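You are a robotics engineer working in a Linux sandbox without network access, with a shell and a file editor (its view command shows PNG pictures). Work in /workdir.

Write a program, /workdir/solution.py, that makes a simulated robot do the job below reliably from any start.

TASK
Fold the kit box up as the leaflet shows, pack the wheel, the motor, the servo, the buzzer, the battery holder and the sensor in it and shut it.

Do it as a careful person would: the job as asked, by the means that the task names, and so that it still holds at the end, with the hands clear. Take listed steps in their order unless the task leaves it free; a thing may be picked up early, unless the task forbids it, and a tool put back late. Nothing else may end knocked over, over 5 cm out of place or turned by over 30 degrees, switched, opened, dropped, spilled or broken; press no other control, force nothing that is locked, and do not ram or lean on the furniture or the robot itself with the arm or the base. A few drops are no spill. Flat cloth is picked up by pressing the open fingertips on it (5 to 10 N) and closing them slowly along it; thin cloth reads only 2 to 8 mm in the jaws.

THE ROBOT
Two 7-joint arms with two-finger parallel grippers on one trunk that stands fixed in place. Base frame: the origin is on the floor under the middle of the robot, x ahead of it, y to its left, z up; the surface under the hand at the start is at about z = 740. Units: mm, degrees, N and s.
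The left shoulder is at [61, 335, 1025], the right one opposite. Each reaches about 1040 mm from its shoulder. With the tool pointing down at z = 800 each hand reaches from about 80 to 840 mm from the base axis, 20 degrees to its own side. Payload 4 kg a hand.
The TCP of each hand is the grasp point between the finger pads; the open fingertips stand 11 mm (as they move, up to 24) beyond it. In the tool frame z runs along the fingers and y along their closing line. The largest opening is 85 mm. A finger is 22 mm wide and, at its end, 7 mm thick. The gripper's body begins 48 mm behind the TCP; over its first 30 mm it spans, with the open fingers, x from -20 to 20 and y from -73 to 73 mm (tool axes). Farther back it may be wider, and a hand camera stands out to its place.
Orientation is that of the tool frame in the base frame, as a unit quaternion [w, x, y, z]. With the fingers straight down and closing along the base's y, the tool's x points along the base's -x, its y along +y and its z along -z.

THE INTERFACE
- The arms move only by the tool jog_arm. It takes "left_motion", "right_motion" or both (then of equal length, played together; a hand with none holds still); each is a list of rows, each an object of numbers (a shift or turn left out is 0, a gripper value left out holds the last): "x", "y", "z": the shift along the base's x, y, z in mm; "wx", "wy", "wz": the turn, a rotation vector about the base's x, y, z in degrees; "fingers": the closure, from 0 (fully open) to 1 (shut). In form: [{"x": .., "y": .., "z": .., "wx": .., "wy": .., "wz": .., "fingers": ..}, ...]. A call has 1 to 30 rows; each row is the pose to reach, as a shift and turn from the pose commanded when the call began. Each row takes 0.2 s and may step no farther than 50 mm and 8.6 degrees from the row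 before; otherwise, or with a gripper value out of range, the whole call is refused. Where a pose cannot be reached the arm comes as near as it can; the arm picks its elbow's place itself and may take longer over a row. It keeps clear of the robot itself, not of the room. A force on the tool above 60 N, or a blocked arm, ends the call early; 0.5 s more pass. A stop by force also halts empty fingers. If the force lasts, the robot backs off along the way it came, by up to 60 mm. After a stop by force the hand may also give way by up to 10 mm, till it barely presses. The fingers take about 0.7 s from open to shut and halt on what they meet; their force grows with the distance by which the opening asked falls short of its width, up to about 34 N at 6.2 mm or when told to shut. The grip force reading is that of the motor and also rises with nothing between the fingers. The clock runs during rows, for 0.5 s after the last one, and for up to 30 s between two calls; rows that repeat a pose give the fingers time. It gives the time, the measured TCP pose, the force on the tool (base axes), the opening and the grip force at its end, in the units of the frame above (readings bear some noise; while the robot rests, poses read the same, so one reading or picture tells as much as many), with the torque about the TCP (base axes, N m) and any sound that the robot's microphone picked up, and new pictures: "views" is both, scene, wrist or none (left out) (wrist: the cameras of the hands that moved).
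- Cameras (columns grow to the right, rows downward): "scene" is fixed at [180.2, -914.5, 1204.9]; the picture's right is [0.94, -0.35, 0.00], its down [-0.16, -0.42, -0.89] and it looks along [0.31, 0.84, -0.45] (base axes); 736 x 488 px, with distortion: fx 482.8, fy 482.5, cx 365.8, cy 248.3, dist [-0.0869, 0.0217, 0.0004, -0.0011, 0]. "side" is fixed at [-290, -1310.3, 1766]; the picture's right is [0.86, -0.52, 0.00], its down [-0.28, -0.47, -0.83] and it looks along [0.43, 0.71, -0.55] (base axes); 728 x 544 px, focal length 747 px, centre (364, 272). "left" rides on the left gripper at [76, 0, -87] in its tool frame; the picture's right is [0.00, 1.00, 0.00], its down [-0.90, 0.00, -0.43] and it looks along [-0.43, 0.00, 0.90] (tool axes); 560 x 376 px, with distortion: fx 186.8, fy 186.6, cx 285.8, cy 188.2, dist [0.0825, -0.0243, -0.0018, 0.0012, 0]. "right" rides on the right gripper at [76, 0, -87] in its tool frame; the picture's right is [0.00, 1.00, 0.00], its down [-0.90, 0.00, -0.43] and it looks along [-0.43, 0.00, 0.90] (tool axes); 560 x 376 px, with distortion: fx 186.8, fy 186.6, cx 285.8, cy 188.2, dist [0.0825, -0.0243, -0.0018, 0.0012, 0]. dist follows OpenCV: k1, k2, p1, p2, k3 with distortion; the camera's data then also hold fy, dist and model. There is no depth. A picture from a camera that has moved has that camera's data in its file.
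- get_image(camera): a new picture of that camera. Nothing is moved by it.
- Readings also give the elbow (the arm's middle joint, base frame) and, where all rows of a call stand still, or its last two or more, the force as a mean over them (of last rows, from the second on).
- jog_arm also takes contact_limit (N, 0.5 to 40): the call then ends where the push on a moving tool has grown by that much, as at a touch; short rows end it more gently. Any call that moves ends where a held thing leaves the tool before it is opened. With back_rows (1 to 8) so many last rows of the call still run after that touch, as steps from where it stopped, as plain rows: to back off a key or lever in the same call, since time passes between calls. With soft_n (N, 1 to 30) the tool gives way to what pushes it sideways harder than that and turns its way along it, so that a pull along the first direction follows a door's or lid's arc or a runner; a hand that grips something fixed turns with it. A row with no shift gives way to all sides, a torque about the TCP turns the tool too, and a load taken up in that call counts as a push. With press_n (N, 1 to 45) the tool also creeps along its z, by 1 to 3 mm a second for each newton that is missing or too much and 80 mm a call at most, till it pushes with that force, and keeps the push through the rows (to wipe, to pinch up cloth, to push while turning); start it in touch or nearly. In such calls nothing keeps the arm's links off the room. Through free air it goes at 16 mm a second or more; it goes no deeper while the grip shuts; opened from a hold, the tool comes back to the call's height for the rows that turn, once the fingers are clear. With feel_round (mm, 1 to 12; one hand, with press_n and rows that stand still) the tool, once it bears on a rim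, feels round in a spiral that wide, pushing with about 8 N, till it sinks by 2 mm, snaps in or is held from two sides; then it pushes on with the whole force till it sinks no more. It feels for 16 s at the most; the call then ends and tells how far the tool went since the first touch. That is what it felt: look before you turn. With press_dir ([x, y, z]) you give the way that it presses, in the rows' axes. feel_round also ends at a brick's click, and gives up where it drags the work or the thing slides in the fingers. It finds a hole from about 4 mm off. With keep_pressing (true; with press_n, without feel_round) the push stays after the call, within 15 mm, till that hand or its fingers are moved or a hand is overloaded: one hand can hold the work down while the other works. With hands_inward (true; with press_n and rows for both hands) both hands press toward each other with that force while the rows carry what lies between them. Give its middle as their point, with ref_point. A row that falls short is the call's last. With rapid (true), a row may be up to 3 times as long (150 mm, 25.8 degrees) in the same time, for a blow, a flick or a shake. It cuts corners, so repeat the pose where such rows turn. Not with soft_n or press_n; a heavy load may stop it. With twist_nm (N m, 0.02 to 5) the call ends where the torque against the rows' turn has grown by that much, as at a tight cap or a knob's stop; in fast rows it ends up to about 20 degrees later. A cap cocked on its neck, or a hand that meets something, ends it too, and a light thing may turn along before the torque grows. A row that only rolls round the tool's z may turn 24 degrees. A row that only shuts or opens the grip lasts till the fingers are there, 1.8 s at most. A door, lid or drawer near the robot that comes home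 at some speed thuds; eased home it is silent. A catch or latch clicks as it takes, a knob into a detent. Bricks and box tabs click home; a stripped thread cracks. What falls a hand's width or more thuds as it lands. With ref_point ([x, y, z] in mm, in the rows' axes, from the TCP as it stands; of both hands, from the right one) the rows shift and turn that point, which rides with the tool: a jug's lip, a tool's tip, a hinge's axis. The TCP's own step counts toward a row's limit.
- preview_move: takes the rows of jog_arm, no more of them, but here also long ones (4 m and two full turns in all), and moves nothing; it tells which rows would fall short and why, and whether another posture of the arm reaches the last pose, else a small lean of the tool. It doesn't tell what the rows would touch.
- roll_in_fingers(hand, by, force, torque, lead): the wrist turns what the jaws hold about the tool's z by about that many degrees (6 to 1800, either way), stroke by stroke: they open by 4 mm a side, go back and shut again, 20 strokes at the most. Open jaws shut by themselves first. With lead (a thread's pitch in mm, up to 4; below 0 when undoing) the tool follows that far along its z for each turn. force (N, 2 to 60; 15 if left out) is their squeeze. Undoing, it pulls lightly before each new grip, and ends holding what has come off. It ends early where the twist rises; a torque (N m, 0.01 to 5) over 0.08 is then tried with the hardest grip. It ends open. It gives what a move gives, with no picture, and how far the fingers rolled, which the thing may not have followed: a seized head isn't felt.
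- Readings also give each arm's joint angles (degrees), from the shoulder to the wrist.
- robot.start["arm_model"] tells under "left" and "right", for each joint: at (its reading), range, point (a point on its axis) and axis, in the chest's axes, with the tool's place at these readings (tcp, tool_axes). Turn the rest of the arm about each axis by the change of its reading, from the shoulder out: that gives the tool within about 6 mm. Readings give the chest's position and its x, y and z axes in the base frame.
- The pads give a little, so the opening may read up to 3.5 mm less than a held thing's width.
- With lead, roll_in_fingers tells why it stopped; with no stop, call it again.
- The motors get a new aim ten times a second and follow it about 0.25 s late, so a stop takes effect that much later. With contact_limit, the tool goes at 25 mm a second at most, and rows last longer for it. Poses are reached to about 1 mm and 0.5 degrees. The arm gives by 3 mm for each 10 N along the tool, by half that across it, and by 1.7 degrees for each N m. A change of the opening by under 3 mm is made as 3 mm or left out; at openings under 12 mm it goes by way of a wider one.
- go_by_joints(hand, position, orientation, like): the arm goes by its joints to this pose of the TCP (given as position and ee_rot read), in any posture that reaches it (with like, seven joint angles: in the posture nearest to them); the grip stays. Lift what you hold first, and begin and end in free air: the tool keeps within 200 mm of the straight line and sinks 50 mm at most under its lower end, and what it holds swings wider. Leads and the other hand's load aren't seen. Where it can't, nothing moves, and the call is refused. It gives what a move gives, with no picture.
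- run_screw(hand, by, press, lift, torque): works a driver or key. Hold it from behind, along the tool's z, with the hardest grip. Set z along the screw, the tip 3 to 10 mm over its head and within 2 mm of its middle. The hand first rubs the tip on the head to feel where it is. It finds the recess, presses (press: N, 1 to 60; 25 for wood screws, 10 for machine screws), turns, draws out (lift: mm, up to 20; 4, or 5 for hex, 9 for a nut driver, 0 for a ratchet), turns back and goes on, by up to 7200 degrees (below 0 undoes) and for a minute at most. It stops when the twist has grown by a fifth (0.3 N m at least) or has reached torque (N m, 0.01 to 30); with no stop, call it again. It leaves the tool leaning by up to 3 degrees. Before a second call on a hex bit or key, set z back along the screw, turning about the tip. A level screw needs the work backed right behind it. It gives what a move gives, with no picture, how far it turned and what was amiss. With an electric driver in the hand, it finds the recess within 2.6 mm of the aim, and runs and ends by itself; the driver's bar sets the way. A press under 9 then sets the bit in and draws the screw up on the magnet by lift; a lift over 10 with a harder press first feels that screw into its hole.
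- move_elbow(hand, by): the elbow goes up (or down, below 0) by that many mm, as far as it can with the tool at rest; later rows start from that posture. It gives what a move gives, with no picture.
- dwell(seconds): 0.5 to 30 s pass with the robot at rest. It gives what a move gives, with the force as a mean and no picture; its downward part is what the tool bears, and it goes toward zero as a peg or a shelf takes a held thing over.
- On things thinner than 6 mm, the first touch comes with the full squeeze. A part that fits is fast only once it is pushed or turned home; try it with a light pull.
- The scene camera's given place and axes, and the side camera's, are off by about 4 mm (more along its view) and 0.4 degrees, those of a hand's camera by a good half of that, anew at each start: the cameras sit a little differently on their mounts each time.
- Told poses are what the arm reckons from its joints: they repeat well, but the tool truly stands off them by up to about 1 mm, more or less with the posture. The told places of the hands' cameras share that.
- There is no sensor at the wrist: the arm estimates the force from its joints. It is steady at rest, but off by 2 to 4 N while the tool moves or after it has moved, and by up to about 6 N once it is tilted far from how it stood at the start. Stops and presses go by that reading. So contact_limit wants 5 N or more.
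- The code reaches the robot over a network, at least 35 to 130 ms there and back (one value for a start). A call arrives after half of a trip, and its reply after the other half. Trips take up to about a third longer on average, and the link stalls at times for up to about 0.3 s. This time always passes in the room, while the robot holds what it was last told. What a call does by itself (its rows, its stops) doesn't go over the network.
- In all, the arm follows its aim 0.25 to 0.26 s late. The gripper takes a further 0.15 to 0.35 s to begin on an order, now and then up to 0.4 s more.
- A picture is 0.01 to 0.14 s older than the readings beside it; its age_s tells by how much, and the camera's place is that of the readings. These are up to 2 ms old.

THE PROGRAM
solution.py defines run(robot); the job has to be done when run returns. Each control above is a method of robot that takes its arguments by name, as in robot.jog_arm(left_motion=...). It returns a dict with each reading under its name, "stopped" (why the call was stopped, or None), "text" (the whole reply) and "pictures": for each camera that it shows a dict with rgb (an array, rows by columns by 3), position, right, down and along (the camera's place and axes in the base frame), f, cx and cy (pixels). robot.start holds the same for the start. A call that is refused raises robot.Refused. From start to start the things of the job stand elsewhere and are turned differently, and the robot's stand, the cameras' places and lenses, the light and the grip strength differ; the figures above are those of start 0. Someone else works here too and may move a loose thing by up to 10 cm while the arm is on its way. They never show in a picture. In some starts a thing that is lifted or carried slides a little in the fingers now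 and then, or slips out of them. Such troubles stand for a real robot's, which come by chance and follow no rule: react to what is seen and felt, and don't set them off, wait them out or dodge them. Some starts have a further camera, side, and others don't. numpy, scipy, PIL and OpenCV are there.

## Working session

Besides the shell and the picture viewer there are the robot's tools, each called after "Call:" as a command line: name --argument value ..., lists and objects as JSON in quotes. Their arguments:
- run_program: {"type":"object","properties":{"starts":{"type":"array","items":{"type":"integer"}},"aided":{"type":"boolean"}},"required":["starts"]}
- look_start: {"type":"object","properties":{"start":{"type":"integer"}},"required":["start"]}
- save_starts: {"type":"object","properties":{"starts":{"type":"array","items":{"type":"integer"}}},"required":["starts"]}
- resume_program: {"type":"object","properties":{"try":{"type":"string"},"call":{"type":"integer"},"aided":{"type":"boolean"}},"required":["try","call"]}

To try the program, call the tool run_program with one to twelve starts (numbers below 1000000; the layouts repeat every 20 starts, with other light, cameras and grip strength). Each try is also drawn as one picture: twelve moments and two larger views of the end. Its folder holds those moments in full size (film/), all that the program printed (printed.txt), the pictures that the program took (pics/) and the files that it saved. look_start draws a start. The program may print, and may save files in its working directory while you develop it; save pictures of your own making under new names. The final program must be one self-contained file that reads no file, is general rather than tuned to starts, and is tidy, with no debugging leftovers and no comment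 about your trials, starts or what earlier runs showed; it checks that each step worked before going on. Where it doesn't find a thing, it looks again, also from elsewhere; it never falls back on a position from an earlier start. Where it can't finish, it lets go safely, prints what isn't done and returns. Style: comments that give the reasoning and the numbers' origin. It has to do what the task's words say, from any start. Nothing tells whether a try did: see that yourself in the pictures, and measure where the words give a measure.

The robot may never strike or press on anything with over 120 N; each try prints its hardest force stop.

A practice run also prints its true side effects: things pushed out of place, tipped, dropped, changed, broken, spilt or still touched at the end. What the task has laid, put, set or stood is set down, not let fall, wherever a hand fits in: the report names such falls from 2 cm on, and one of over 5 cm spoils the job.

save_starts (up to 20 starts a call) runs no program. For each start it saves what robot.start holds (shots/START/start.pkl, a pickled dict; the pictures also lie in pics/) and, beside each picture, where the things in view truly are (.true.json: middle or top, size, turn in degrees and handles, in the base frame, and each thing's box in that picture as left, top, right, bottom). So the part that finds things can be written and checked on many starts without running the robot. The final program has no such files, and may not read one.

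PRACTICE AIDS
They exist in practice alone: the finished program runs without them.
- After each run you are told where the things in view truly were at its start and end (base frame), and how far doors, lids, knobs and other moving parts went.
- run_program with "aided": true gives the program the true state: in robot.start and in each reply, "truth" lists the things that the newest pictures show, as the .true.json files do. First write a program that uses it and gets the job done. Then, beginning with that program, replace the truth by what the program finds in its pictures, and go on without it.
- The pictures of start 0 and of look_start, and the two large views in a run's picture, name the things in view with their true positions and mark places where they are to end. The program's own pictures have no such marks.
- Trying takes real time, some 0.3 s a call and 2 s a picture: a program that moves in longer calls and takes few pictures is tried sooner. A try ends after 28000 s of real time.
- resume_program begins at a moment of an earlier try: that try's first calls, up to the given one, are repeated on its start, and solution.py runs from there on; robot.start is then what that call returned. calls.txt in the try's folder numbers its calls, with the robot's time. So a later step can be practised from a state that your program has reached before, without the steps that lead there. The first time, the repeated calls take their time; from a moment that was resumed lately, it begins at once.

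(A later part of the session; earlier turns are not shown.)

```bash
cd /workdir && cat src/f_fold.py
```

```text
# ---------------------------------------------------------------------------- poses on the box

def outward(angle):
    """The way a back panel runs that stands `angle` degrees up from flat."""
    return vec(0, -cos(angle), sin(angle))


def inward(angle):
    """The normal of that panel's inner face."""
    return vec(0, sin(angle), cos(angle))


def on_lid(back, lid, way, off=0.0):
    """The point `way` up the lid's middle and `off` to its inside, at these hinge angles."""
    return (vec(0, -FLOOR_Y, HALF) + WALL * outward(back) + way * outward(back + lid)
            + off * inward(back + lid))


def forward(angle):
    """The way a front panel runs that stands `angle` degrees up from flat."""
    return vec(0, cos(angle), sin(angle))


def on_front(front, top, inner, way, off=0.0):
    """The point `way` down the inner wall and `off` to its outside; angles are from flat."""
    return (vec(0, FLOOR_Y, HALF) + WALL * forward(front) + TOP * forward(top)
            + way * forward(inner) + off * forward(inner - 90))


def jaws(first, second):
    """Both fingertips' inner edges at two points of the YZ plane, the camera to the far side."""
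    y = unit(second - first)
    return tips((first + second) / 2, axes_from(y, np.cross(EX, y)), np.linalg.norm(second - first))


def astride_lid(lid, way=60):
    """One fingertip behind the upright back wall, the other `way` up the lid at this angle."""
    return jaws(on_lid(90, lid, way, -HALF), vec(0, -FLOOR_Y - 2 * HALF, 44))


def behind_lid(z):
    """The shut fingers beyond the reach of the open lid, slanting so as to pass under it."""
    return tips(vec(0, -360, z), axes_from(-inward(60), -outward(60)), y=-13)


def tucking(y, z):
    """The upper corners of the open fingertips at this place before the flap.

    Leaning by 48 degrees, the fingers pass between the lid's edge and the wall's top.
    """
    return tips(vec(0, y, z), down(90, -48), OPEN, x=-PAD)


# Ways to pin the floor, each leaning away from where the other hand works.  Spread fingers also
# keep the box from turning when its lid is pushed sideways.
HOLD_AT_FRONT = "left", tips(vec(0, 55, 2 * HALF), down(0, -35))
HOLD_AT_BACK = "right", tips(vec(0, -50, 2 * HALF), down(0, 35))
HOLD_SPREAD = "left", tips(vec(0, 15, 2 * HALF), down(90, -10), 80, x=PAD)


class Rake:
    """Poses of the two fingertips, side by side along a panel's free edge."""

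    def __init__(self, foot, out, along, camera_out=False, gap=OPEN):
        self.foot, self.out, self.along, self.gap = foot, out, along, gap
        self.camera = 1 if camera_out else -1

    def at(self, way, z, lean=0.0, other=None):
        """The leading corners `way` out from the foot at height z; the second may be elsewhere."""
        half = (self.gap / 2 + 3.5) * self.along  # to the middle of a 7 mm finger
        first, second = (self.foot + w * self.out + h * EZ + side
                         for (w, h), side in (((way, z), half), (other or (way, z), -half)))
        y = unit(first - second)
        y = y * np.sign(y @ np.cross(-EZ, self.camera * self.out))
        z = -(cos(lean) * EZ + sin(lean) * self.out)
        return tips((first + second) / 2, axes_from(y, unit(z - y * (y @ z))), self.gap,
                    x=-self.camera * PAD)

    def under(self, hinge, edge, angle, lean, below, beyond):
        """The fingers carrying the edge of a strip that stands `angle` up from its hinge.

        Their tips lie `below` the edge, and their faces press `beyond` it.
        """
        length = edge - hinge
        return self.at(hinge + length * cos(angle) - below * sin(lean) - beyond * cos(lean),
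                       HALF + length * sin(angle) - below * cos(lean) + beyond * sin(lean), lean)


# ---------------------------------------------------------------------------- folding

# The waypoints below follow the arcs of the cutting pattern's panels, and keep fingers and palm
# (whose sizes the task gives) a few mm from the panels that aren't meant.  They ask for a few mm
# more than a touch wherever a push is wanted, as the arm gives by 1.5 to 3 mm for each 10 N.

# This card springs back: bent to a peak and held for 4 s, it rests at about 0.64 (peak - 12).
# So a panel that is to stand square is bent to some 155 degrees.
SET_TIME = 4.0
LOW = -0.5  # fingertips at this height graze the table, and so meet the whole of a card's edge
STAGGER = 8.0  # keeps the second finger off an edge, though the first gives way by some 4 mm
TRUE_FIT = 0.5  # a true fit finds more than this share of the outline, a false one about a third
FAIR_FIT = 0.4  # enough to go on with, as shade and the hands may hide edges


def rest_angle(peak):
    return 0.64 * (peak - 12)


class Folder:
    """The steps of the leaflet, with the looks that guide and check them."""

    def __init__(self, robot):
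        self.arms = Arms(robot)
        self.mounts = dict.fromkeys(HANDS, np.zeros(6))
        self.box = None
        self.first_x = None  # where the blank lay: beyond that, the leaflet may stand
        self.room = None  # where the blank is to be folded

    def move(self, side, *poses, **options):
        return self.arms.move({side: [pose.on(self.box) for pose in poses]}, **options)

    def travel(self, side, pose):
        self.arms.travel(side, pose.on(self.box))

    # ---- looking

    def view_from(self, side, x, y, z, azimuth):
        self.travel(side, tips(vec(x, y, z), down(azimuth), OPEN))
        return self.arms.view(side)

    def go_aside(self, side, higher=0):
        """Takes a hand to where it overlooks its end of the box and is out of the other's way.

        The front end grows shorter as it is rolled, and the back end taller as it is raised.
        """
        if side == "left":
            y, z, azimuth = (80, 170, 90) if self.box["inner"] > 60 else (160, 150, -90)
        else:
            y, z, azimuth = (-210, 300, 90) if self.box["back"] > 5 else (-150, 150, 90)
        self.travel(side, tips(vec(0, y, z + higher), down(azimuth), OPEN))

    def overview(self, side, higher=0):
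        self.go_aside(side, higher)
        return self.arms.view(side)

    def expect(self, changes):
        self.box = self.box.changed(changes)

    def look(self, views, *hinges, spans=(0, 30, 110)):
        """Finds the box anew with the angles of these hinges; returns the share of outline found.

        The search grows wider till it spans the 10 cm by which someone may have moved the box.
        """
        springy = {"back": 10, "lid": 10, "flap": 4} if self.box["back"] > 5 else {}
        free = {"x": 5, "y": 5, "yaw": 2, **springy, **dict.fromkeys(hinges, 10)}
        best, most = self.box, 0.3
        for span in spans:
            guess = search_near(self.box, views, self.mounts, span) if span else self.box
            box, _, found = fit_box(guess, views, self.mounts, free)
            # A wider search has more chances to go wrong, so it has to do clearly better.
            if found > most + 0.05:
                best, most = box, found
            if found > TRUE_FIT:
                break
        self.box = best
        return most

    def locate(self, side):
        """Looks for the box, from higher up if need be: no step begins on a guess."""
        if not any(self.look([self.overview(side, higher)]) > FAIR_FIT for higher in (0, 50, 100)):
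            raise GiveUp("the box isn't to be seen as it should be")

    def folded(self, views, goal, slack=25):
        """Whether these hinges have come to their angles, rather than stopped on the way there."""
        before = {hinge: self.box[hinge] for hinge in goal}
        panels = list({panel for hinge in goal for panel in family(hinge)})
        self.expect(goal)
        self.look(views, *goal, spans=(0, 30))

        def rating(box):
            return likeness(box, views, self.mounts, panels, 2)
        short = max((self.box.changed({hinge: before[hinge] + k * (goal[hinge] - before[hinge])
                                       for hinge in goal}) for k in np.arange(0, 0.71, 0.05)),
                    key=rating)
        # A panel seen edge on shows little either way; four more edge samples are real evidence.
        if rating(short) > rating(self.box) + 4:
            self.box = short
        return (self.look(views, *goal) > FAIR_FIT
                and all(abs(self.box[hinge] - goal[hinge]) < slack for hinge in goal))

    def lies_at(self, side, x, y):
        """Whether a slide has brought the box near enough to its place for both arms to reach."""
        self.look([self.overview(side)])
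        return np.hypot(self.box["x"] - x, self.box["y"] - y) < 35 and abs(self.box["yaw"]) < 15

    # ---- finding the blank and making room for the work

    def find(self):
        """Finds the blank from where the right hand starts, or else from elsewhere on its side."""
        place = {"x": 10, "y": 10, "yaw": 3}
        for lookout in (None, (450, -200), (400, -420), (450, 0)):
            if lookout:
                self.arms.travel("right", tips(vec(*lookout, TABLE + 300), down(90), OPEN))
            views = [self.arms.view("right")]
            self.box = find_blank(views, self.mounts)
            if fit_box(self.box, views, self.mounts, place)[2] < 0.3:
                continue
            # Views from three sides also tell how the camera sits on its mount.
            views += [self.view_from("right", 0, y, 160, azimuth)
                      for y, azimuth in ((-60, -50), (-130, 20), (-30, 120))]
            box, mounts, found = fit_box(self.box, views, self.mounts, place, calibrate=["right"])
            if found > TRUE_FIT + 0.1:
                self.box, self.mounts, self.first_x = box, mounts, box["x"]
                # The far side's fingers need 30 mm beyond the blank, the front ones 255 mm before
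                # its middle; the left arm has room to work with that middle below y = -140.
                board = board_edge(box, views, mounts, min(self.first_x + 35, 450))
                self.room = min(self.first_x - 30, 450), min(board - 255, -140)
                return
        raise GiveUp("the flat box isn't to be seen")

    def aim_left_camera(self):
        """Tells how the left camera sits on its mount, from the blank as the right one saw it."""
        self.look([self.view_from("right", 0, -230, 160, 90)])
        views = [self.view_from("left", x, 110, 160, azimuth)
                 for x, azimuth in ((40, -150), (-10, 0))]
        _, self.mounts, _ = fit_box(self.box, views, self.mounts, {"x": 0.5, "y": 0.5, "yaw": 0.1},
                                    calibrate=["left"])

    def make_room(self):
        """Slides the blank square to the robot, and clear of the parts' board and the leaflet."""
        goal = self.box.changed({"x": self.room[0], "y": self.room[1], "yaw": 0})
        touch = {"left": tips(vec(0, 55, 2 * HALF + 5), down(0, -25)),
                 "right": tips(vec(0, -260, 2 * HALF + 5), down(0, 25))}
        for side in ("right", "left"):
            self.travel(side, touch[side].raised(100))
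        self.arms.move({side: [pose.on(self.box)] for side, pose in touch.items()})
        self.arms.slide({side: pose.on(goal) for side, pose in touch.items()})
        self.box = goal
        for side in HANDS:
            self.arms.lift(side, 60)

    def draw_out(self):
        """Slides the box out with the holding hand: its near side is too close to the shoulder.

        The raised far side has freed 53 mm of the table, of which this takes 35.
        """
        shift = min(self.first_x + 35, 460) - self.box["x"]
        if shift > 15:
            self.arms.let_go("left", 0)
            self.arms.slide({"left": self.arms.aim["left"].shifted(shift * EX)})
            self.expect({"x": self.box["x"] + shift})
            self.arms.lift("left", 70)

    def wing_room(self):
        """Where the right hand reaches both wings without folding its elbow to the end."""
        return min(self.first_x + 65, 455), -195

    def shift_box(self):
        """Takes the box by its locked front wall and slides it to where the wings are turned."""
        self.release()
        grip = tips(vec(0, FLOOR_Y - TOP / 2, 25), down(0))
        self.travel("left", grip.opened(50).raised(80))
        self.move("left", grip.opened(50))
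        self.move("left", grip)
        self.expect(dict(zip(("x", "y", "yaw"), (*self.wing_room(), 0))))
        self.move("left", grip, step=15, twist=2)
        self.move("left", grip.opened(40))
        self.move("left", grip.opened(40).raised(80))

    # ---- holding the box while the other hand works

    def release(self):
        for side in list(self.arms.holding):
            self.arms.let_go(side, 100)
            self.go_aside(side)

    def pin(self, side, pose, force):
        """Has this hand take over, and press the box down at this pose."""
        self.release()
        self.locate(side)
        self.travel(side, pose.raised(90))
        self.move(side, pose.raised(8))
        self.arms.hold(side, force)
        if self.arms.pose(side).position[2] < pose.on(self.box).position[2] - 15:
            raise Mishap("the holding fingers have slipped off")

    def hold_floor(self, side, pose):
        """35 N give the friction to bear the 15 N or so that bend a crease."""
        if side not in self.arms.holding:
            self.pin(side, pose, 35)
            self.locate("left" if side == "right" else "right")

    def hold_front(self, tilt, force):
        """Pins the locked front wall with the open left fingers, leaning away from the lid.

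        Its top is only 7 mm wide.  Set a little askew, one of the fingers is sure to land on it.
        """
        axes = turn(EZ, 3.5) @ down(90, -tilt)
        self.pin("left", tips(vec(0, 90, 56), axes, OPEN, x=PAD), force)

    # ---- lifting an edge off the table

    def feel_edge(self, side, rake, edge):
        """Corrects the box's place by a touch on an edge, which is surer than the cameras' 3 mm."""
        touch = rake.at(edge - 4, LOW, other=(edge - 4 + STAGGER, LOW))
        self.move(side, rake.at(edge + 5, LOW, other=(edge + 5 + STAGGER, LOW)), touch, step=5)
        out = self.box.axes @ rake.out
        short = (self.arms.pose(side).position - touch.on(self.box).position) @ out
        # Set askew, the finger meets the edge 1 mm before its middle gets there.
        if short > 1.5:
            x, y, _ = self.box.origin + (short - 5) * out
            self.expect({"x": x, "y": y})

    def get_under(self, side, rake, edge, squeeze, rise):
        """Gets both fingertips below an edge that lies flat on the table.

        One finger presses against the edge and lifts it by friction, the other takes it over
        lower down, and the first then follows.
        """
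        near, far = edge - squeeze, edge - squeeze + STAGGER
        self.move(side, *(rake.at(edge + 6, z, other=(edge + 6 + STAGGER, z)) for z in (90, 8)))
        self.feel_edge(side, rake, edge)
        self.move(side, rake.at(near, LOW, other=(far, LOW)), step=5)
< truncated lines 323-400 >
...he strip.
        self.move("left", *(rake.under(FLOOR_Y, FRONT_EDGE, *row) for row in (
            (10, 15, 12, 4), (16, 25, 14, 3), (25, 25, 16, 3), (40, 25, 18, 3), (55, 25, 20, 3))),
            rake.at(110, 62, 25), rake.at(97, 42, 25), rake.at(92, 40, 25), step=8)
        self.arms.wait(SET_TIME)
        self.move("left", rake.at(150, 40, 25), rake.at(190, 70, 25), rake.at(190, 130, 25),
                  step=20)

    def crease_roll(self):
        """Grips the inner wall up to the wall top and bends both over, away from the ears."""
        def grip(front, bend, gap, way=0):
            # The fingertips, 24.2 mm beyond the TCP, then end half way across the wall top.
            inner = front + bend
            return Pose(on_front(front, inner, inner, 20.7 + way), down(0, inner - 90), gap)
        self.hold_floor(*HOLD_AT_BACK)
        self.travel("left", grip(50, 0, 42, 90))
        self.move("left", grip(50, 0, 42))
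        self.move("left", grip(50, 0, 0))
        self.move("left", *(grip(front, bend, 0) for front, bend in (
            (48, 15), (45, 30), (40, 50), (30, 75), (20, 95), (15, 108))), step=10, twist=4)
        self.arms.wait(SET_TIME)
        self.move("left", grip(25, 60, 0), step=10, twist=4)
        self.move("left", grip(25, 60, 34))
        self.move("left", grip(25, 60, 34, 80))

    def roll_front(self):
        """Pushes the wall upright, rolls the inner wall over the ears and pinches it home."""
        def push(front, bend, way, tilt, top, into):
            # The finger's back thickens from 7 to 13 mm; its most forward corner does the pushing.
            inner, y = front + bend, forward(180 - tilt)
            corners = (0 * y, 7 * y, 13 * y - 6 * np.cross(EX, y))
            lead = max(-corner @ forward(inner - 90) for corner in corners)
            return on_front(front, front + top, inner, way, HALF + lead - into)

        def leaning(point):
            return jaws(point - 50 * forward(135), point)

        def pinch(gap, z):
            return jaws(vec(0, FLOOR_Y + HALF, z), vec(0, FLOOR_Y + HALF - gap, z))
        self.hold_floor(*HOLD_AT_BACK)
        self.travel("left", leaning(vec(0, 190, 130)))
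        self.move("left", leaning(vec(0, 185, 60)))
        self.move("left", *(leaning(push(front, bend, 35, 45, bend - 6, 1)) for front, bend in (
            (30, 64), (45, 68), (60, 74), (72, 82), (80, 90))), step=8)
        # One finger now backs the wall while the other takes the inner wall down.
        self.move("left", *(jaws(vec(0, 93.5, z), push(90, bend, 36, 0, 90, 2)) for bend, z in (
            (100, 36), (112, 30), (125, 30), (140, 30))), twist=4)
        # Repeated rows give the fingers time, so that they close by degrees as they go deeper.
        self.move("left", *[pinch(30, 25)] * 2, step=4)
        for gap, z in ((40, 10), (40, 5), (24, 5), (18, 5)):
            self.move("left", *[pinch(gap, z)] * 3)
        self.move("left", *[pinch(10, 5).opened(0)] * 6)
        # Wall, ear and inner wall are 9 mm of card; more means that something is caught.
        rolled = self.arms.gap("left") < 12
        self.move("left", pinch(10, 5).opened(34))
        self.move("left", pinch(10, 75).opened(34))
        if rolled:
            self.press_tabs_home()

    def press_tabs_home(self):
        """Presses on the wall's top, in the middle and else over each tab, till both have clicked.

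        Aiming 12 mm below the top gives about 40 N.
        """
        for x in (0, -45, 45):
            if self.arms.clicks < 2:
                self.move("left", tips(vec(x, 86, 75), down(0)))
                self.move("left", *[tips(vec(x, 86, z), down(0))
                                    for z in (56, 53, 50, 47, 44) for _ in range(5)])
                self.move("left", tips(vec(x, 86, 75), down(0)))

    def front_locked(self):
        """Locked, the roll has known angles, and it draws the sides square by their ears."""
        self.arms.lift("left", 40)
        views = [self.view_from("left", 0, 150, 170, 0)]
        locked = {"front": 89.5, "top": 94, "inner": 85}
        if self.arms.clicks >= 2:
            self.expect({hinge: 90 for s in (-1, 1) for hinge in family(("side", s))})
        if not (self.folded(views, locked, 20) and self.arms.clicks >= 2):
            return False
        self.expect(locked)
        return True

    # ---- steps 7 and 8: back wall, wings and flap

    def raise_back(self):
        """Stands the back wall up and creases the lid's hinge by bending it over the box."""
        rake = Rake(vec(0, 0, 0), -EY, EX)
        at_end = partial(rake.under, FLOOR_Y, BACK_EDGE - 0.5)

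        def on_back(lid, way, lean):
            _, y, z = on_lid(90, lid, way, -HALF)
            return rake.at(-y, z, lean)
        self.hold_front(35, 30)
        self.look([self.view_from("right", 0, -220, 170, 90)])
        self.travel("right", rake.at(BACK_EDGE + 7, 110))
        self.get_under("right", rake, BACK_EDGE, 5, 12)
        self.move("right", *(at_end(*row) for row in (
            (3, 5, 10, 4), (6, 15, 11, 3), (10, 25, 13, 2), (20, 25, 15, 1), (35, 25, 18, 0),
            (50, 20, 20, 0), (65, 15, 22, 0), (80, 10, 22, 0))), step=12)
        # At 58 degrees the flap is still clear of the holding hand.
        over = [on_back(*row) for row in ((0, 190, 10), (15, 185, 20), (30, 165, 28),
                                          (45, 140, 28), (58, 125, 25))]
        self.move("right", *over, step=15)
        self.arms.wait(SET_TIME)
        self.move("right", *over[-2::-1], *(at_end(angle, 10, 22, 0) for angle in (80, 70, 60)),
                  at_end(60, 10, -40, -30), step=35)
        self.arms.lift("right", 50)

    def lid_stands(self):
        """Both hinges spring back, and the lid's weight takes a few degrees more."""
        return self.folded([self.view_from("right", 0, -210, 300, 90)], {"back": 44, "lid": 27}, 20)

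    def fold_wing(self, s):
        self.hold_floor(*HOLD_SPREAD)
        if self.box["wing", s] < 45:
            self.turn_wing(s)
            self.look([self.overview("right")], ("wing", s))
        self.pinch_wing(s)

    def wing_frame(self, s):
        """A wing's hinge at the lid's foot, with the ways outward, inward and up the lid."""
        back, lid = self.box["back"], self.box["lid"]
        return on_lid(back, lid, 0) + s * 92 * EX, s * EX, inward(back + lid), outward(back + lid)

    def turn_wing(self, s, peak=125):
        """Grips a wing from above and turns it in, as far as the hand clears the lid."""
        foot, out, inside, up = self.wing_frame(s)
        tilt = 0 if s > 0 else 8

        def grip(angle, gap, way=0):
            # 29 mm out and 131 mm up the lid, the pads lie wholly on the wing.
            radial = cos(angle) * out + sin(angle) * inside
            z = -(cos(tilt) * up + sin(tilt) * radial)
            x = s * (cos(tilt) * radial - sin(tilt) * up)
            return Pose(foot + 29 * radial + (131 + way) * up - tip_depth(0) * z,
                        axes_from(np.cross(z, x), z), gap)
        self.travel("right", grip(0, OPEN, 90))
        self.move("right", grip(0, OPEN))
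        self.move("right", grip(0, 0))
        self.move("right", *(grip(angle, 0) for angle in np.linspace(0, peak, 6)), step=15)
        self.arms.wait(SET_TIME)
        rest = rest_angle(peak)
        self.move("right", grip(100, 0), grip(rest, 0))
        self.move("right", grip(rest, 25))
        self.move("right", grip(rest, 25, 100))
        # The hand's body has pressed the flap back a little meanwhile.
        self.expect({("wing", s): 70, "flap": -10})

    def pinch_wing(self, s, peak=160):
        """Squeezes a wing against the lid, so that it rests square and will enter the box."""
        foot, out, inside, up = self.wing_frame(s)

        def astride(p, q, clear, way=131):
            """One fingertip p out from the hinge and q off the lid, the other `clear` behind it."""
            # The farther in the fingers are, the more they lean, to keep the palm off the flap.
            lean = np.interp(p, [-35, 26], [26, 10])
            z, x = -(cos(lean) * up + sin(lean) * out), cos(lean) * out - sin(lean) * up
            gap = q + HALF + clear
            return tips(foot + p * out + (q - gap / 2) * inside + way * up,
                        axes_from(np.cross(z, -x), z), gap, x=PAD)

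        def squeezed(angle):
            return astride(36 * cos(angle) + HALF * sin(angle),
                           36 * sin(angle) - HALF * cos(angle), 0)
        # The springy lid is seen to about 7 mm: the outer finger passes its edge well clear of it.
        self.travel("right", astride(30, 25, 20, 225))
        self.move("right", astride(30, 25, 20))
        for pose in (astride(-10, 25, 20), astride(-13, 25, 10), astride(-17, 25, 0), squeezed(145),
                     squeezed(peak)):
            self.move("right", pose, step=10)
        self.arms.wait(SET_TIME)
        self.move("right", squeezed(128), astride(-5, 32, 5), astride(22, 32, 12),
                  astride(22, 32, 12, 230), step=20)

    def wing_is_square(self, s):
        """A wing that spreads by more than 6 degrees would come down on the side's top."""
        return (self.folded([self.overview("right")], {("wing", s): 91}, 20)
                and self.box["wing", s] > 84)

    def turn_flap(self):
        """Grips the flap and bends it in, lowering the lid so that the hand stays upright."""
        def grip(back, lid, flap, gap, way=0):
            angle = back + lid + flap
            return Pose(on_lid(back, lid, LID) + (42 + way) * outward(angle),
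                        down(0, 90 - angle), gap)
        self.hold_front(35, 30)
        self.locate("right")
        now = self.box["back"], self.box["lid"], max(self.box["flap"], 0)
        self.travel("right", grip(*now, OPEN, 60))
        self.move("right", grip(*now, OPEN, -5))
        self.move("right", grip(*now, 0))
        self.move("right", grip(35, 28, 30, 0), grip(22, 26, 70, 0), grip(10, 22, 106, 0),
                  step=20, twist=6)
        self.arms.wait(SET_TIME)
        self.move("right", grip(25, 26, 80, 0), grip(44, 28, 60, 0), step=20, twist=5)
        self.arms.wait(2)
        self.move("right", grip(30, 28, 60, 0))
        self.move("right", grip(30, 28, 60, 51))
        self.move("right", grip(30, 28, 60, 51, 70))
        # Having been lowered, the lid now lies well back and leaves the box open from above.
        self.expect({"back": 16, "lid": 25})

    # ---- step 9: the lid

    def shut_lid(self):
        self.travel("right", behind_lid(240))
        if self.box["back"] < 70:
            self.swing_lid_over()
        else:
            # An earlier try has left the lid over the box.
            self.travel("left", tucking(125, 170))
            self.move("right", astride_lid(66).shifted(vec(0, -30, 80)),
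                      astride_lid(66).shifted(vec(0, -15, 0)))
        for _ in range(TRIES):
            self.tuck_flap()
            if self.press_lid():
                break
        self.move("right", astride_lid(88, 66).shifted(vec(0, -4, 6)),
                  astride_lid(88, 66).shifted(vec(0, -30, 80)))

    def swing_lid_over(self):
        """Pushes lid and back wall up from behind, and ends with a finger on each."""
        def finger(point, slope, gap=0.0, corner=(0, 0)):
            """The leading finger's corner (out from its pad, back from its tip) at a point."""
            axes = axes_from(-inward(slope), -outward(slope))
            return tips(point, axes, gap, y=-gap / 2 - corner[0]).backed(-corner[1])

        def under_edge(angle, slope, deep):
            # With its hinge bent by 25 degrees, the lid ends 220 mm from the back wall's foot.
            return finger(vec(0, -FLOOR_Y, HALF) + 220 * outward(angle), slope, 0, (13, deep))

        def push(back, lid, way, slope, gap=0.0):
            meet = back + lid - slope
            corner = max(((0, 0), (7, 0), (13, 6)),
                         key=lambda c: c[0] * cos(meet) - c[1] * sin(meet))
            return finger(on_lid(back, lid, way, -HALF), slope, gap, corner)
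        self.hold_front(48, 25)
        self.move("right", behind_lid(30), under_edge(10, 60, 15))
        self.move("right", *(under_edge(angle, slope, 18) for angle, slope in (
            (25, 60), (40, 60), (55, 60), (70, 58), (85, 55))),
            push(60, 38, 120, 52), push(62, 36, 45, 50), step=20)
        # Pushed near its hinge, the lid takes the back wall upright before it bends over.
        for row in ((75, 32, 45, 52), (90, 30, 45, 58), (90, 42, 50, 62), (90, 50, 55, 66, 40),
                    (90, 62, 60, 68, 80)):
            self.move("right", push(*row), step=10)
        self.move("right", astride_lid(66), step=10)
        self.arms.let_go("left", 0)
        self.move("left", tucking(125, 80))

    def tuck_flap(self):
        """Holds the flap bent 15 degrees past square while the lid brings its edge into the box.

        Bent just square, the edge would come down on the wall's top.
        """
        self.move("left", tucking(125, 125))
        self.move("right", astride_lid(72), step=10)
        self.move("left", tucking(100, 103), tucking(68, 92), step=6)
        for y, z, lid in ((71, 77, 84), (76, 75, 88)):
            self.arms.move({"left": [tucking(y, z).on(self.box)],
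                            "right": [astride_lid(lid).on(self.box)]}, step=3)
        self.move("left", tucking(115, 95))
        self.move("right", astride_lid(88, 66), step=3)

    def press_lid(self):
        """Presses the lid home; that takes about 3 N, so a stop at 14 N means a caught flap."""
        def on_top(z):
            return tips(vec(0, 72, z), down(90, -25), OPEN, x=PAD)
        self.move("left", tucking(115, 115), on_top(110))
        home = self.arms.feel_down("left", on_top(54).on(self.box), 14) < 6
        self.arms.wait(1)
        self.move("left", on_top(130))
        return home

    def is_shut(self):
        """A lid that stands up hides the far side's top edge, one that lies back the back wall's.

        A shut box shows nearly all of both; a quarter is allowed for shade.
        """
        self.travel("right", behind_lid(240))
        view = self.view_from("left", -90, -20, 170, 90)
        self.expect({"back": 88, "lid": 92, "flap": 87})
        shut, *_ = fit_box(self.box, [view], self.mounts, {"x": 5, "y": 5, "yaw": 2})
        if all(outline_found(shut, view, self.mounts["left"], panels) > 0.75
               for panels in ([("side", 1)], ["back", "lid"])):
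            return True
        self.box = max((self.box.changed({"back": back, "lid": lid})
                        for back in range(16, 89, 4) for lid in range(24, 85, 4)),
                       key=lambda box: likeness(box, [view], self.mounts, reach=2))
        if self.look([view]) < FAIR_FIT:
            raise GiveUp("the lid isn't shut, and how it stands can't be made out")
        return False
```

```bash
cd /workdir && sed -n 318,405p src/f_fold.py; cat src/g_run.py
```

```text
        """
        near, far = edge - squeeze, edge - squeeze + STAGGER
        self.move(side, *(rake.at(edge + 6, z, other=(edge + 6 + STAGGER, z)) for z in (90, 8)))
        self.feel_edge(side, rake, edge)
        self.move(side, rake.at(near, LOW, other=(far, LOW)), step=5)
        self.move(side, rake.at(near, rise, other=(far, LOW)),
                  *(rake.at(*first, other=(near, LOW))
                    for first in ((near, rise), (far, rise), (far, LOW), (near, LOW))), step=2.7)

    # ---- the leaflet's steps 2 and 3: sides and ears

    def fold_side(self, s):
        self.hold_floor(*HOLD_AT_FRONT)
        if s < 0:
            self.draw_out()
            self.hold_floor(*HOLD_AT_FRONT)
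        self.travel("right", tips(vec(s * 150, -20, 130), down(0), OPEN))
        self.raise_side(s)
        self.crease_side(s)

    def raise_side(self, s):
        """Carries the side's edge up and just past square, so that it stays off the table."""
        # The holding hand leans 4 N against the push to come.
        self.arms.ease("left", -4 * s * self.box.axes[:, 0])
        rake = Rake(vec(s * FLOOR_X, -20, 0), s * EX, EY, camera_out=s > 0)

        def carrying(angle, below, beyond):
            return rake.at(SIDE * cos(angle) + HALF * sin(angle) - beyond,
                           HALF + SIDE * sin(angle) - HALF * cos(angle) - below)
        self.get_under("right", rake, SIDE, 7, 9)
        self.move("right", *(carrying(*row) for row in (
            (15, 7, 7), (25, 8, 6), (35, 8, 5), (50, 11, 3), (70, 12, 2), (100, 14, 2))), step=6)
        self.move("right", rake.at(SIDE + 3, 22))

    def crease_side(self, s):
        """Pushes the side over, 10 mm below its edge, with shut fingers that fit into the box."""
        rake = Rake(vec(s * FLOOR_X, -35, 0), s * EX, EY, camera_out=s > 0, gap=0)
        # The arm gives more on the far side, and so is asked for more there.
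        peak, radius = 155 if s < 0 else 163, SIDE - 10

        def arc(angle):
            return rake.at(radius * cos(angle) + HALF * sin(angle),
                           HALF + radius * sin(angle) - HALF * cos(angle))
        # The finger climbs with the edge: pushed level, a side under 45 degrees would jam on it.
        self.move("right", rake.at(SIDE + 3, 22), rake.at(50, 14), rake.at(29, 33), rake.at(17, 39),
                  *map(arc, np.linspace(90, peak, 7)), step=12)
        self.arms.wait(SET_TIME + 1)
        self.move("right", *map(arc, np.linspace(peak - 15, 80, 5)), rake.at(radius, 35),
                  rake.at(SIDE, 100), step=25)
        # Pressed on the flat ends of the blank meanwhile, the ears are left bent outward.
        self.expect({("ear", s, -1): -12, ("ear", s, 1): -12})

    def turn_ear_in(self, s, e, peak=156):
        """Grips an ear near its end, 50 mm from the hinge, and swings it in like a door.

        It has to rest square: 3 degrees less and it overhangs the end wall's hinge, so that its
        lower edge jams that wall as it rises.
        """
        def grip(angle, gap):
            way = vec(-s * sin(angle), e * cos(angle), 0)
            azimuth = 90 * e + s * e * angle + (180 if s > 0 else 0)
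            return tips(vec(s * 97, e * 88, 22) + 50 * way, down(azimuth), gap)
        side, now = "left" if e > 0 else "right", self.box["ear", s, e]
        self.hold_floor(*(HOLD_AT_BACK if e > 0 else HOLD_AT_FRONT))
        self.travel(side, grip(now, 50).raised(80))
        self.move(side, grip(now, 50))
        self.move(side, grip(now, 0))
        self.move(side, *(grip(angle, 0) for angle in np.linspace(now, peak, 9)))
        self.arms.wait(SET_TIME)
        rest = rest_angle(peak)
        self.move(side, *(grip(angle, 0) for angle in np.linspace(peak, rest, 4)))
        self.move(side, grip(rest, 25))
        self.move(side, grip(rest, 25).raised(90))

    # ---- steps 4 to 6: the front wall and its roll

    def raise_front(self):
        """Lifts the front strip by its edge, and then presses its wall against the ears."""
        self.hold_floor(*HOLD_AT_BACK)
        rake = Rake(vec(0, 0, 0), EY, EX)
        self.travel("left", rake.at(FRONT_EDGE + 7, 110))
        self.get_under("left", rake, FRONT_EDGE, 5, 12)
        # Leaning, the fingers carry the edge with a light push; a hard one would buckle the strip.
        self.move("left", *(rake.under(FLOOR_Y, FRONT_EDGE, *row) for row in (
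            (10, 15, 12, 4), (16, 25, 14, 3), (25, 25, 16, 3), (40, 25, 18, 3), (55, 25, 20, 3))),
            rake.at(110, 62, 25), rake.at(97, 42, 25), rake.at(92, 40, 25), step=8)
        self.arms.wait(SET_TIME)
        self.move("left", rake.at(150, 40, 25), rake.at(190, 70, 25), rake.at(190, 130, 25),
# ---------------------------------------------------------------------------- the job


class Job(Packer):
    def steps(self):
        """Yields each step's name, what does it, and what tells whether it has worked.

        The angles looked for are those to which the creases spring back.
        """
        def seen_from(side, goal):
            return lambda: self.folded([self.overview(side)], goal)

        def seen_in_profile(goal):
            return lambda: self.folded([self.view_from("left", 0, 150, 170, 0)], goal)
        sides = {1: "far", -1: "near"}
        yield "finding the box", self.find, lambda: self.room is not None
        yield ("finding the box with the left camera", self.aim_left_camera,
               lambda: self.look([self.arms.view("left")]) > TRUE_FIT)
        yield "making room", self.make_room, lambda: self.lies_at("right", *self.room)
        for s, name in sides.items():
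            yield (f"the {name} side", partial(self.fold_side, s),
                   seen_from("right", {("side", s): 86}))
        for e, end, side in ((-1, "back", "right"), (1, "front", "left")):
            for s, name in sides.items():
                yield (f"the {name} {end} ear", partial(self.turn_ear_in, s, e),
                       seen_from(side, {("ear", s, e): 90}))
        yield "the front wall", self.raise_front, seen_in_profile({"front": 48})
        yield "creasing its top", self.crease_roll, seen_in_profile({"front": 30, "top": 53})
        yield "rolling and locking it", self.roll_front, self.front_locked
        yield "the back wall and lid", self.raise_back, self.lid_stands
        yield "moving the box", self.shift_box, lambda: self.lies_at("left", *self.wing_room())
        for s, name in sides.items():
            yield (f"the lid's {name} wing", partial(self.fold_wing, s),
                   partial(self.wing_is_square, s))
        yield ("the lid's flap", self.turn_flap,
               lambda: self.folded([self.view_from("right", 0, -240, 280, 0)], {"flap": 60}))
        for part in PARTS:
            yield (f"packing the {part.name}", partial(self.pack, part),
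                   partial(self.lies_packed, part))
        yield ("keeping all six parts in", self.pack_strays,
               lambda: all(map(self.lies_packed, PARTS)))
        yield "shutting the lid", self.shut_lid, self.is_shut

    def free_hands(self):
        """The working hand goes first, so that the box is still held as it draws back."""
        for side in sorted(HANDS, key=lambda side: side in self.arms.holding):
            with suppress(Mishap):
                self.arms.free(side)
            with suppress(Mishap):
                self.arms.lift(side, max(TABLE + 150 - self.arms.aim[side].position[2], 0))

    def do(self, name, action, check):
        for _ in range(TRIES):
            try:
                action()
            except Mishap as mishap:
                print("Freeing the hands:", mishap)
                self.free_hands()
            with suppress(Mishap):
                if check():
                    return
                print(f"Not yet right: {name}.")
                # The next try takes a new hold, and so begins with a new look.
                self.release()
        raise GiveUp(f"it hasn't worked in {TRIES} tries")


def run(robot):
    job = Job(robot)
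    steps = list(job.steps())
    for index, (name, action, check) in enumerate(steps):
        try:
            job.do(name, action, check)
        except GiveUp as reason:
            job.free_hands()
            print(f"Stopped at {name}: {reason}.")
            print("Not done:", "; ".join(step[0] for step in steps[index:]))
            return
    print("The box is folded, packed and shut.")
```

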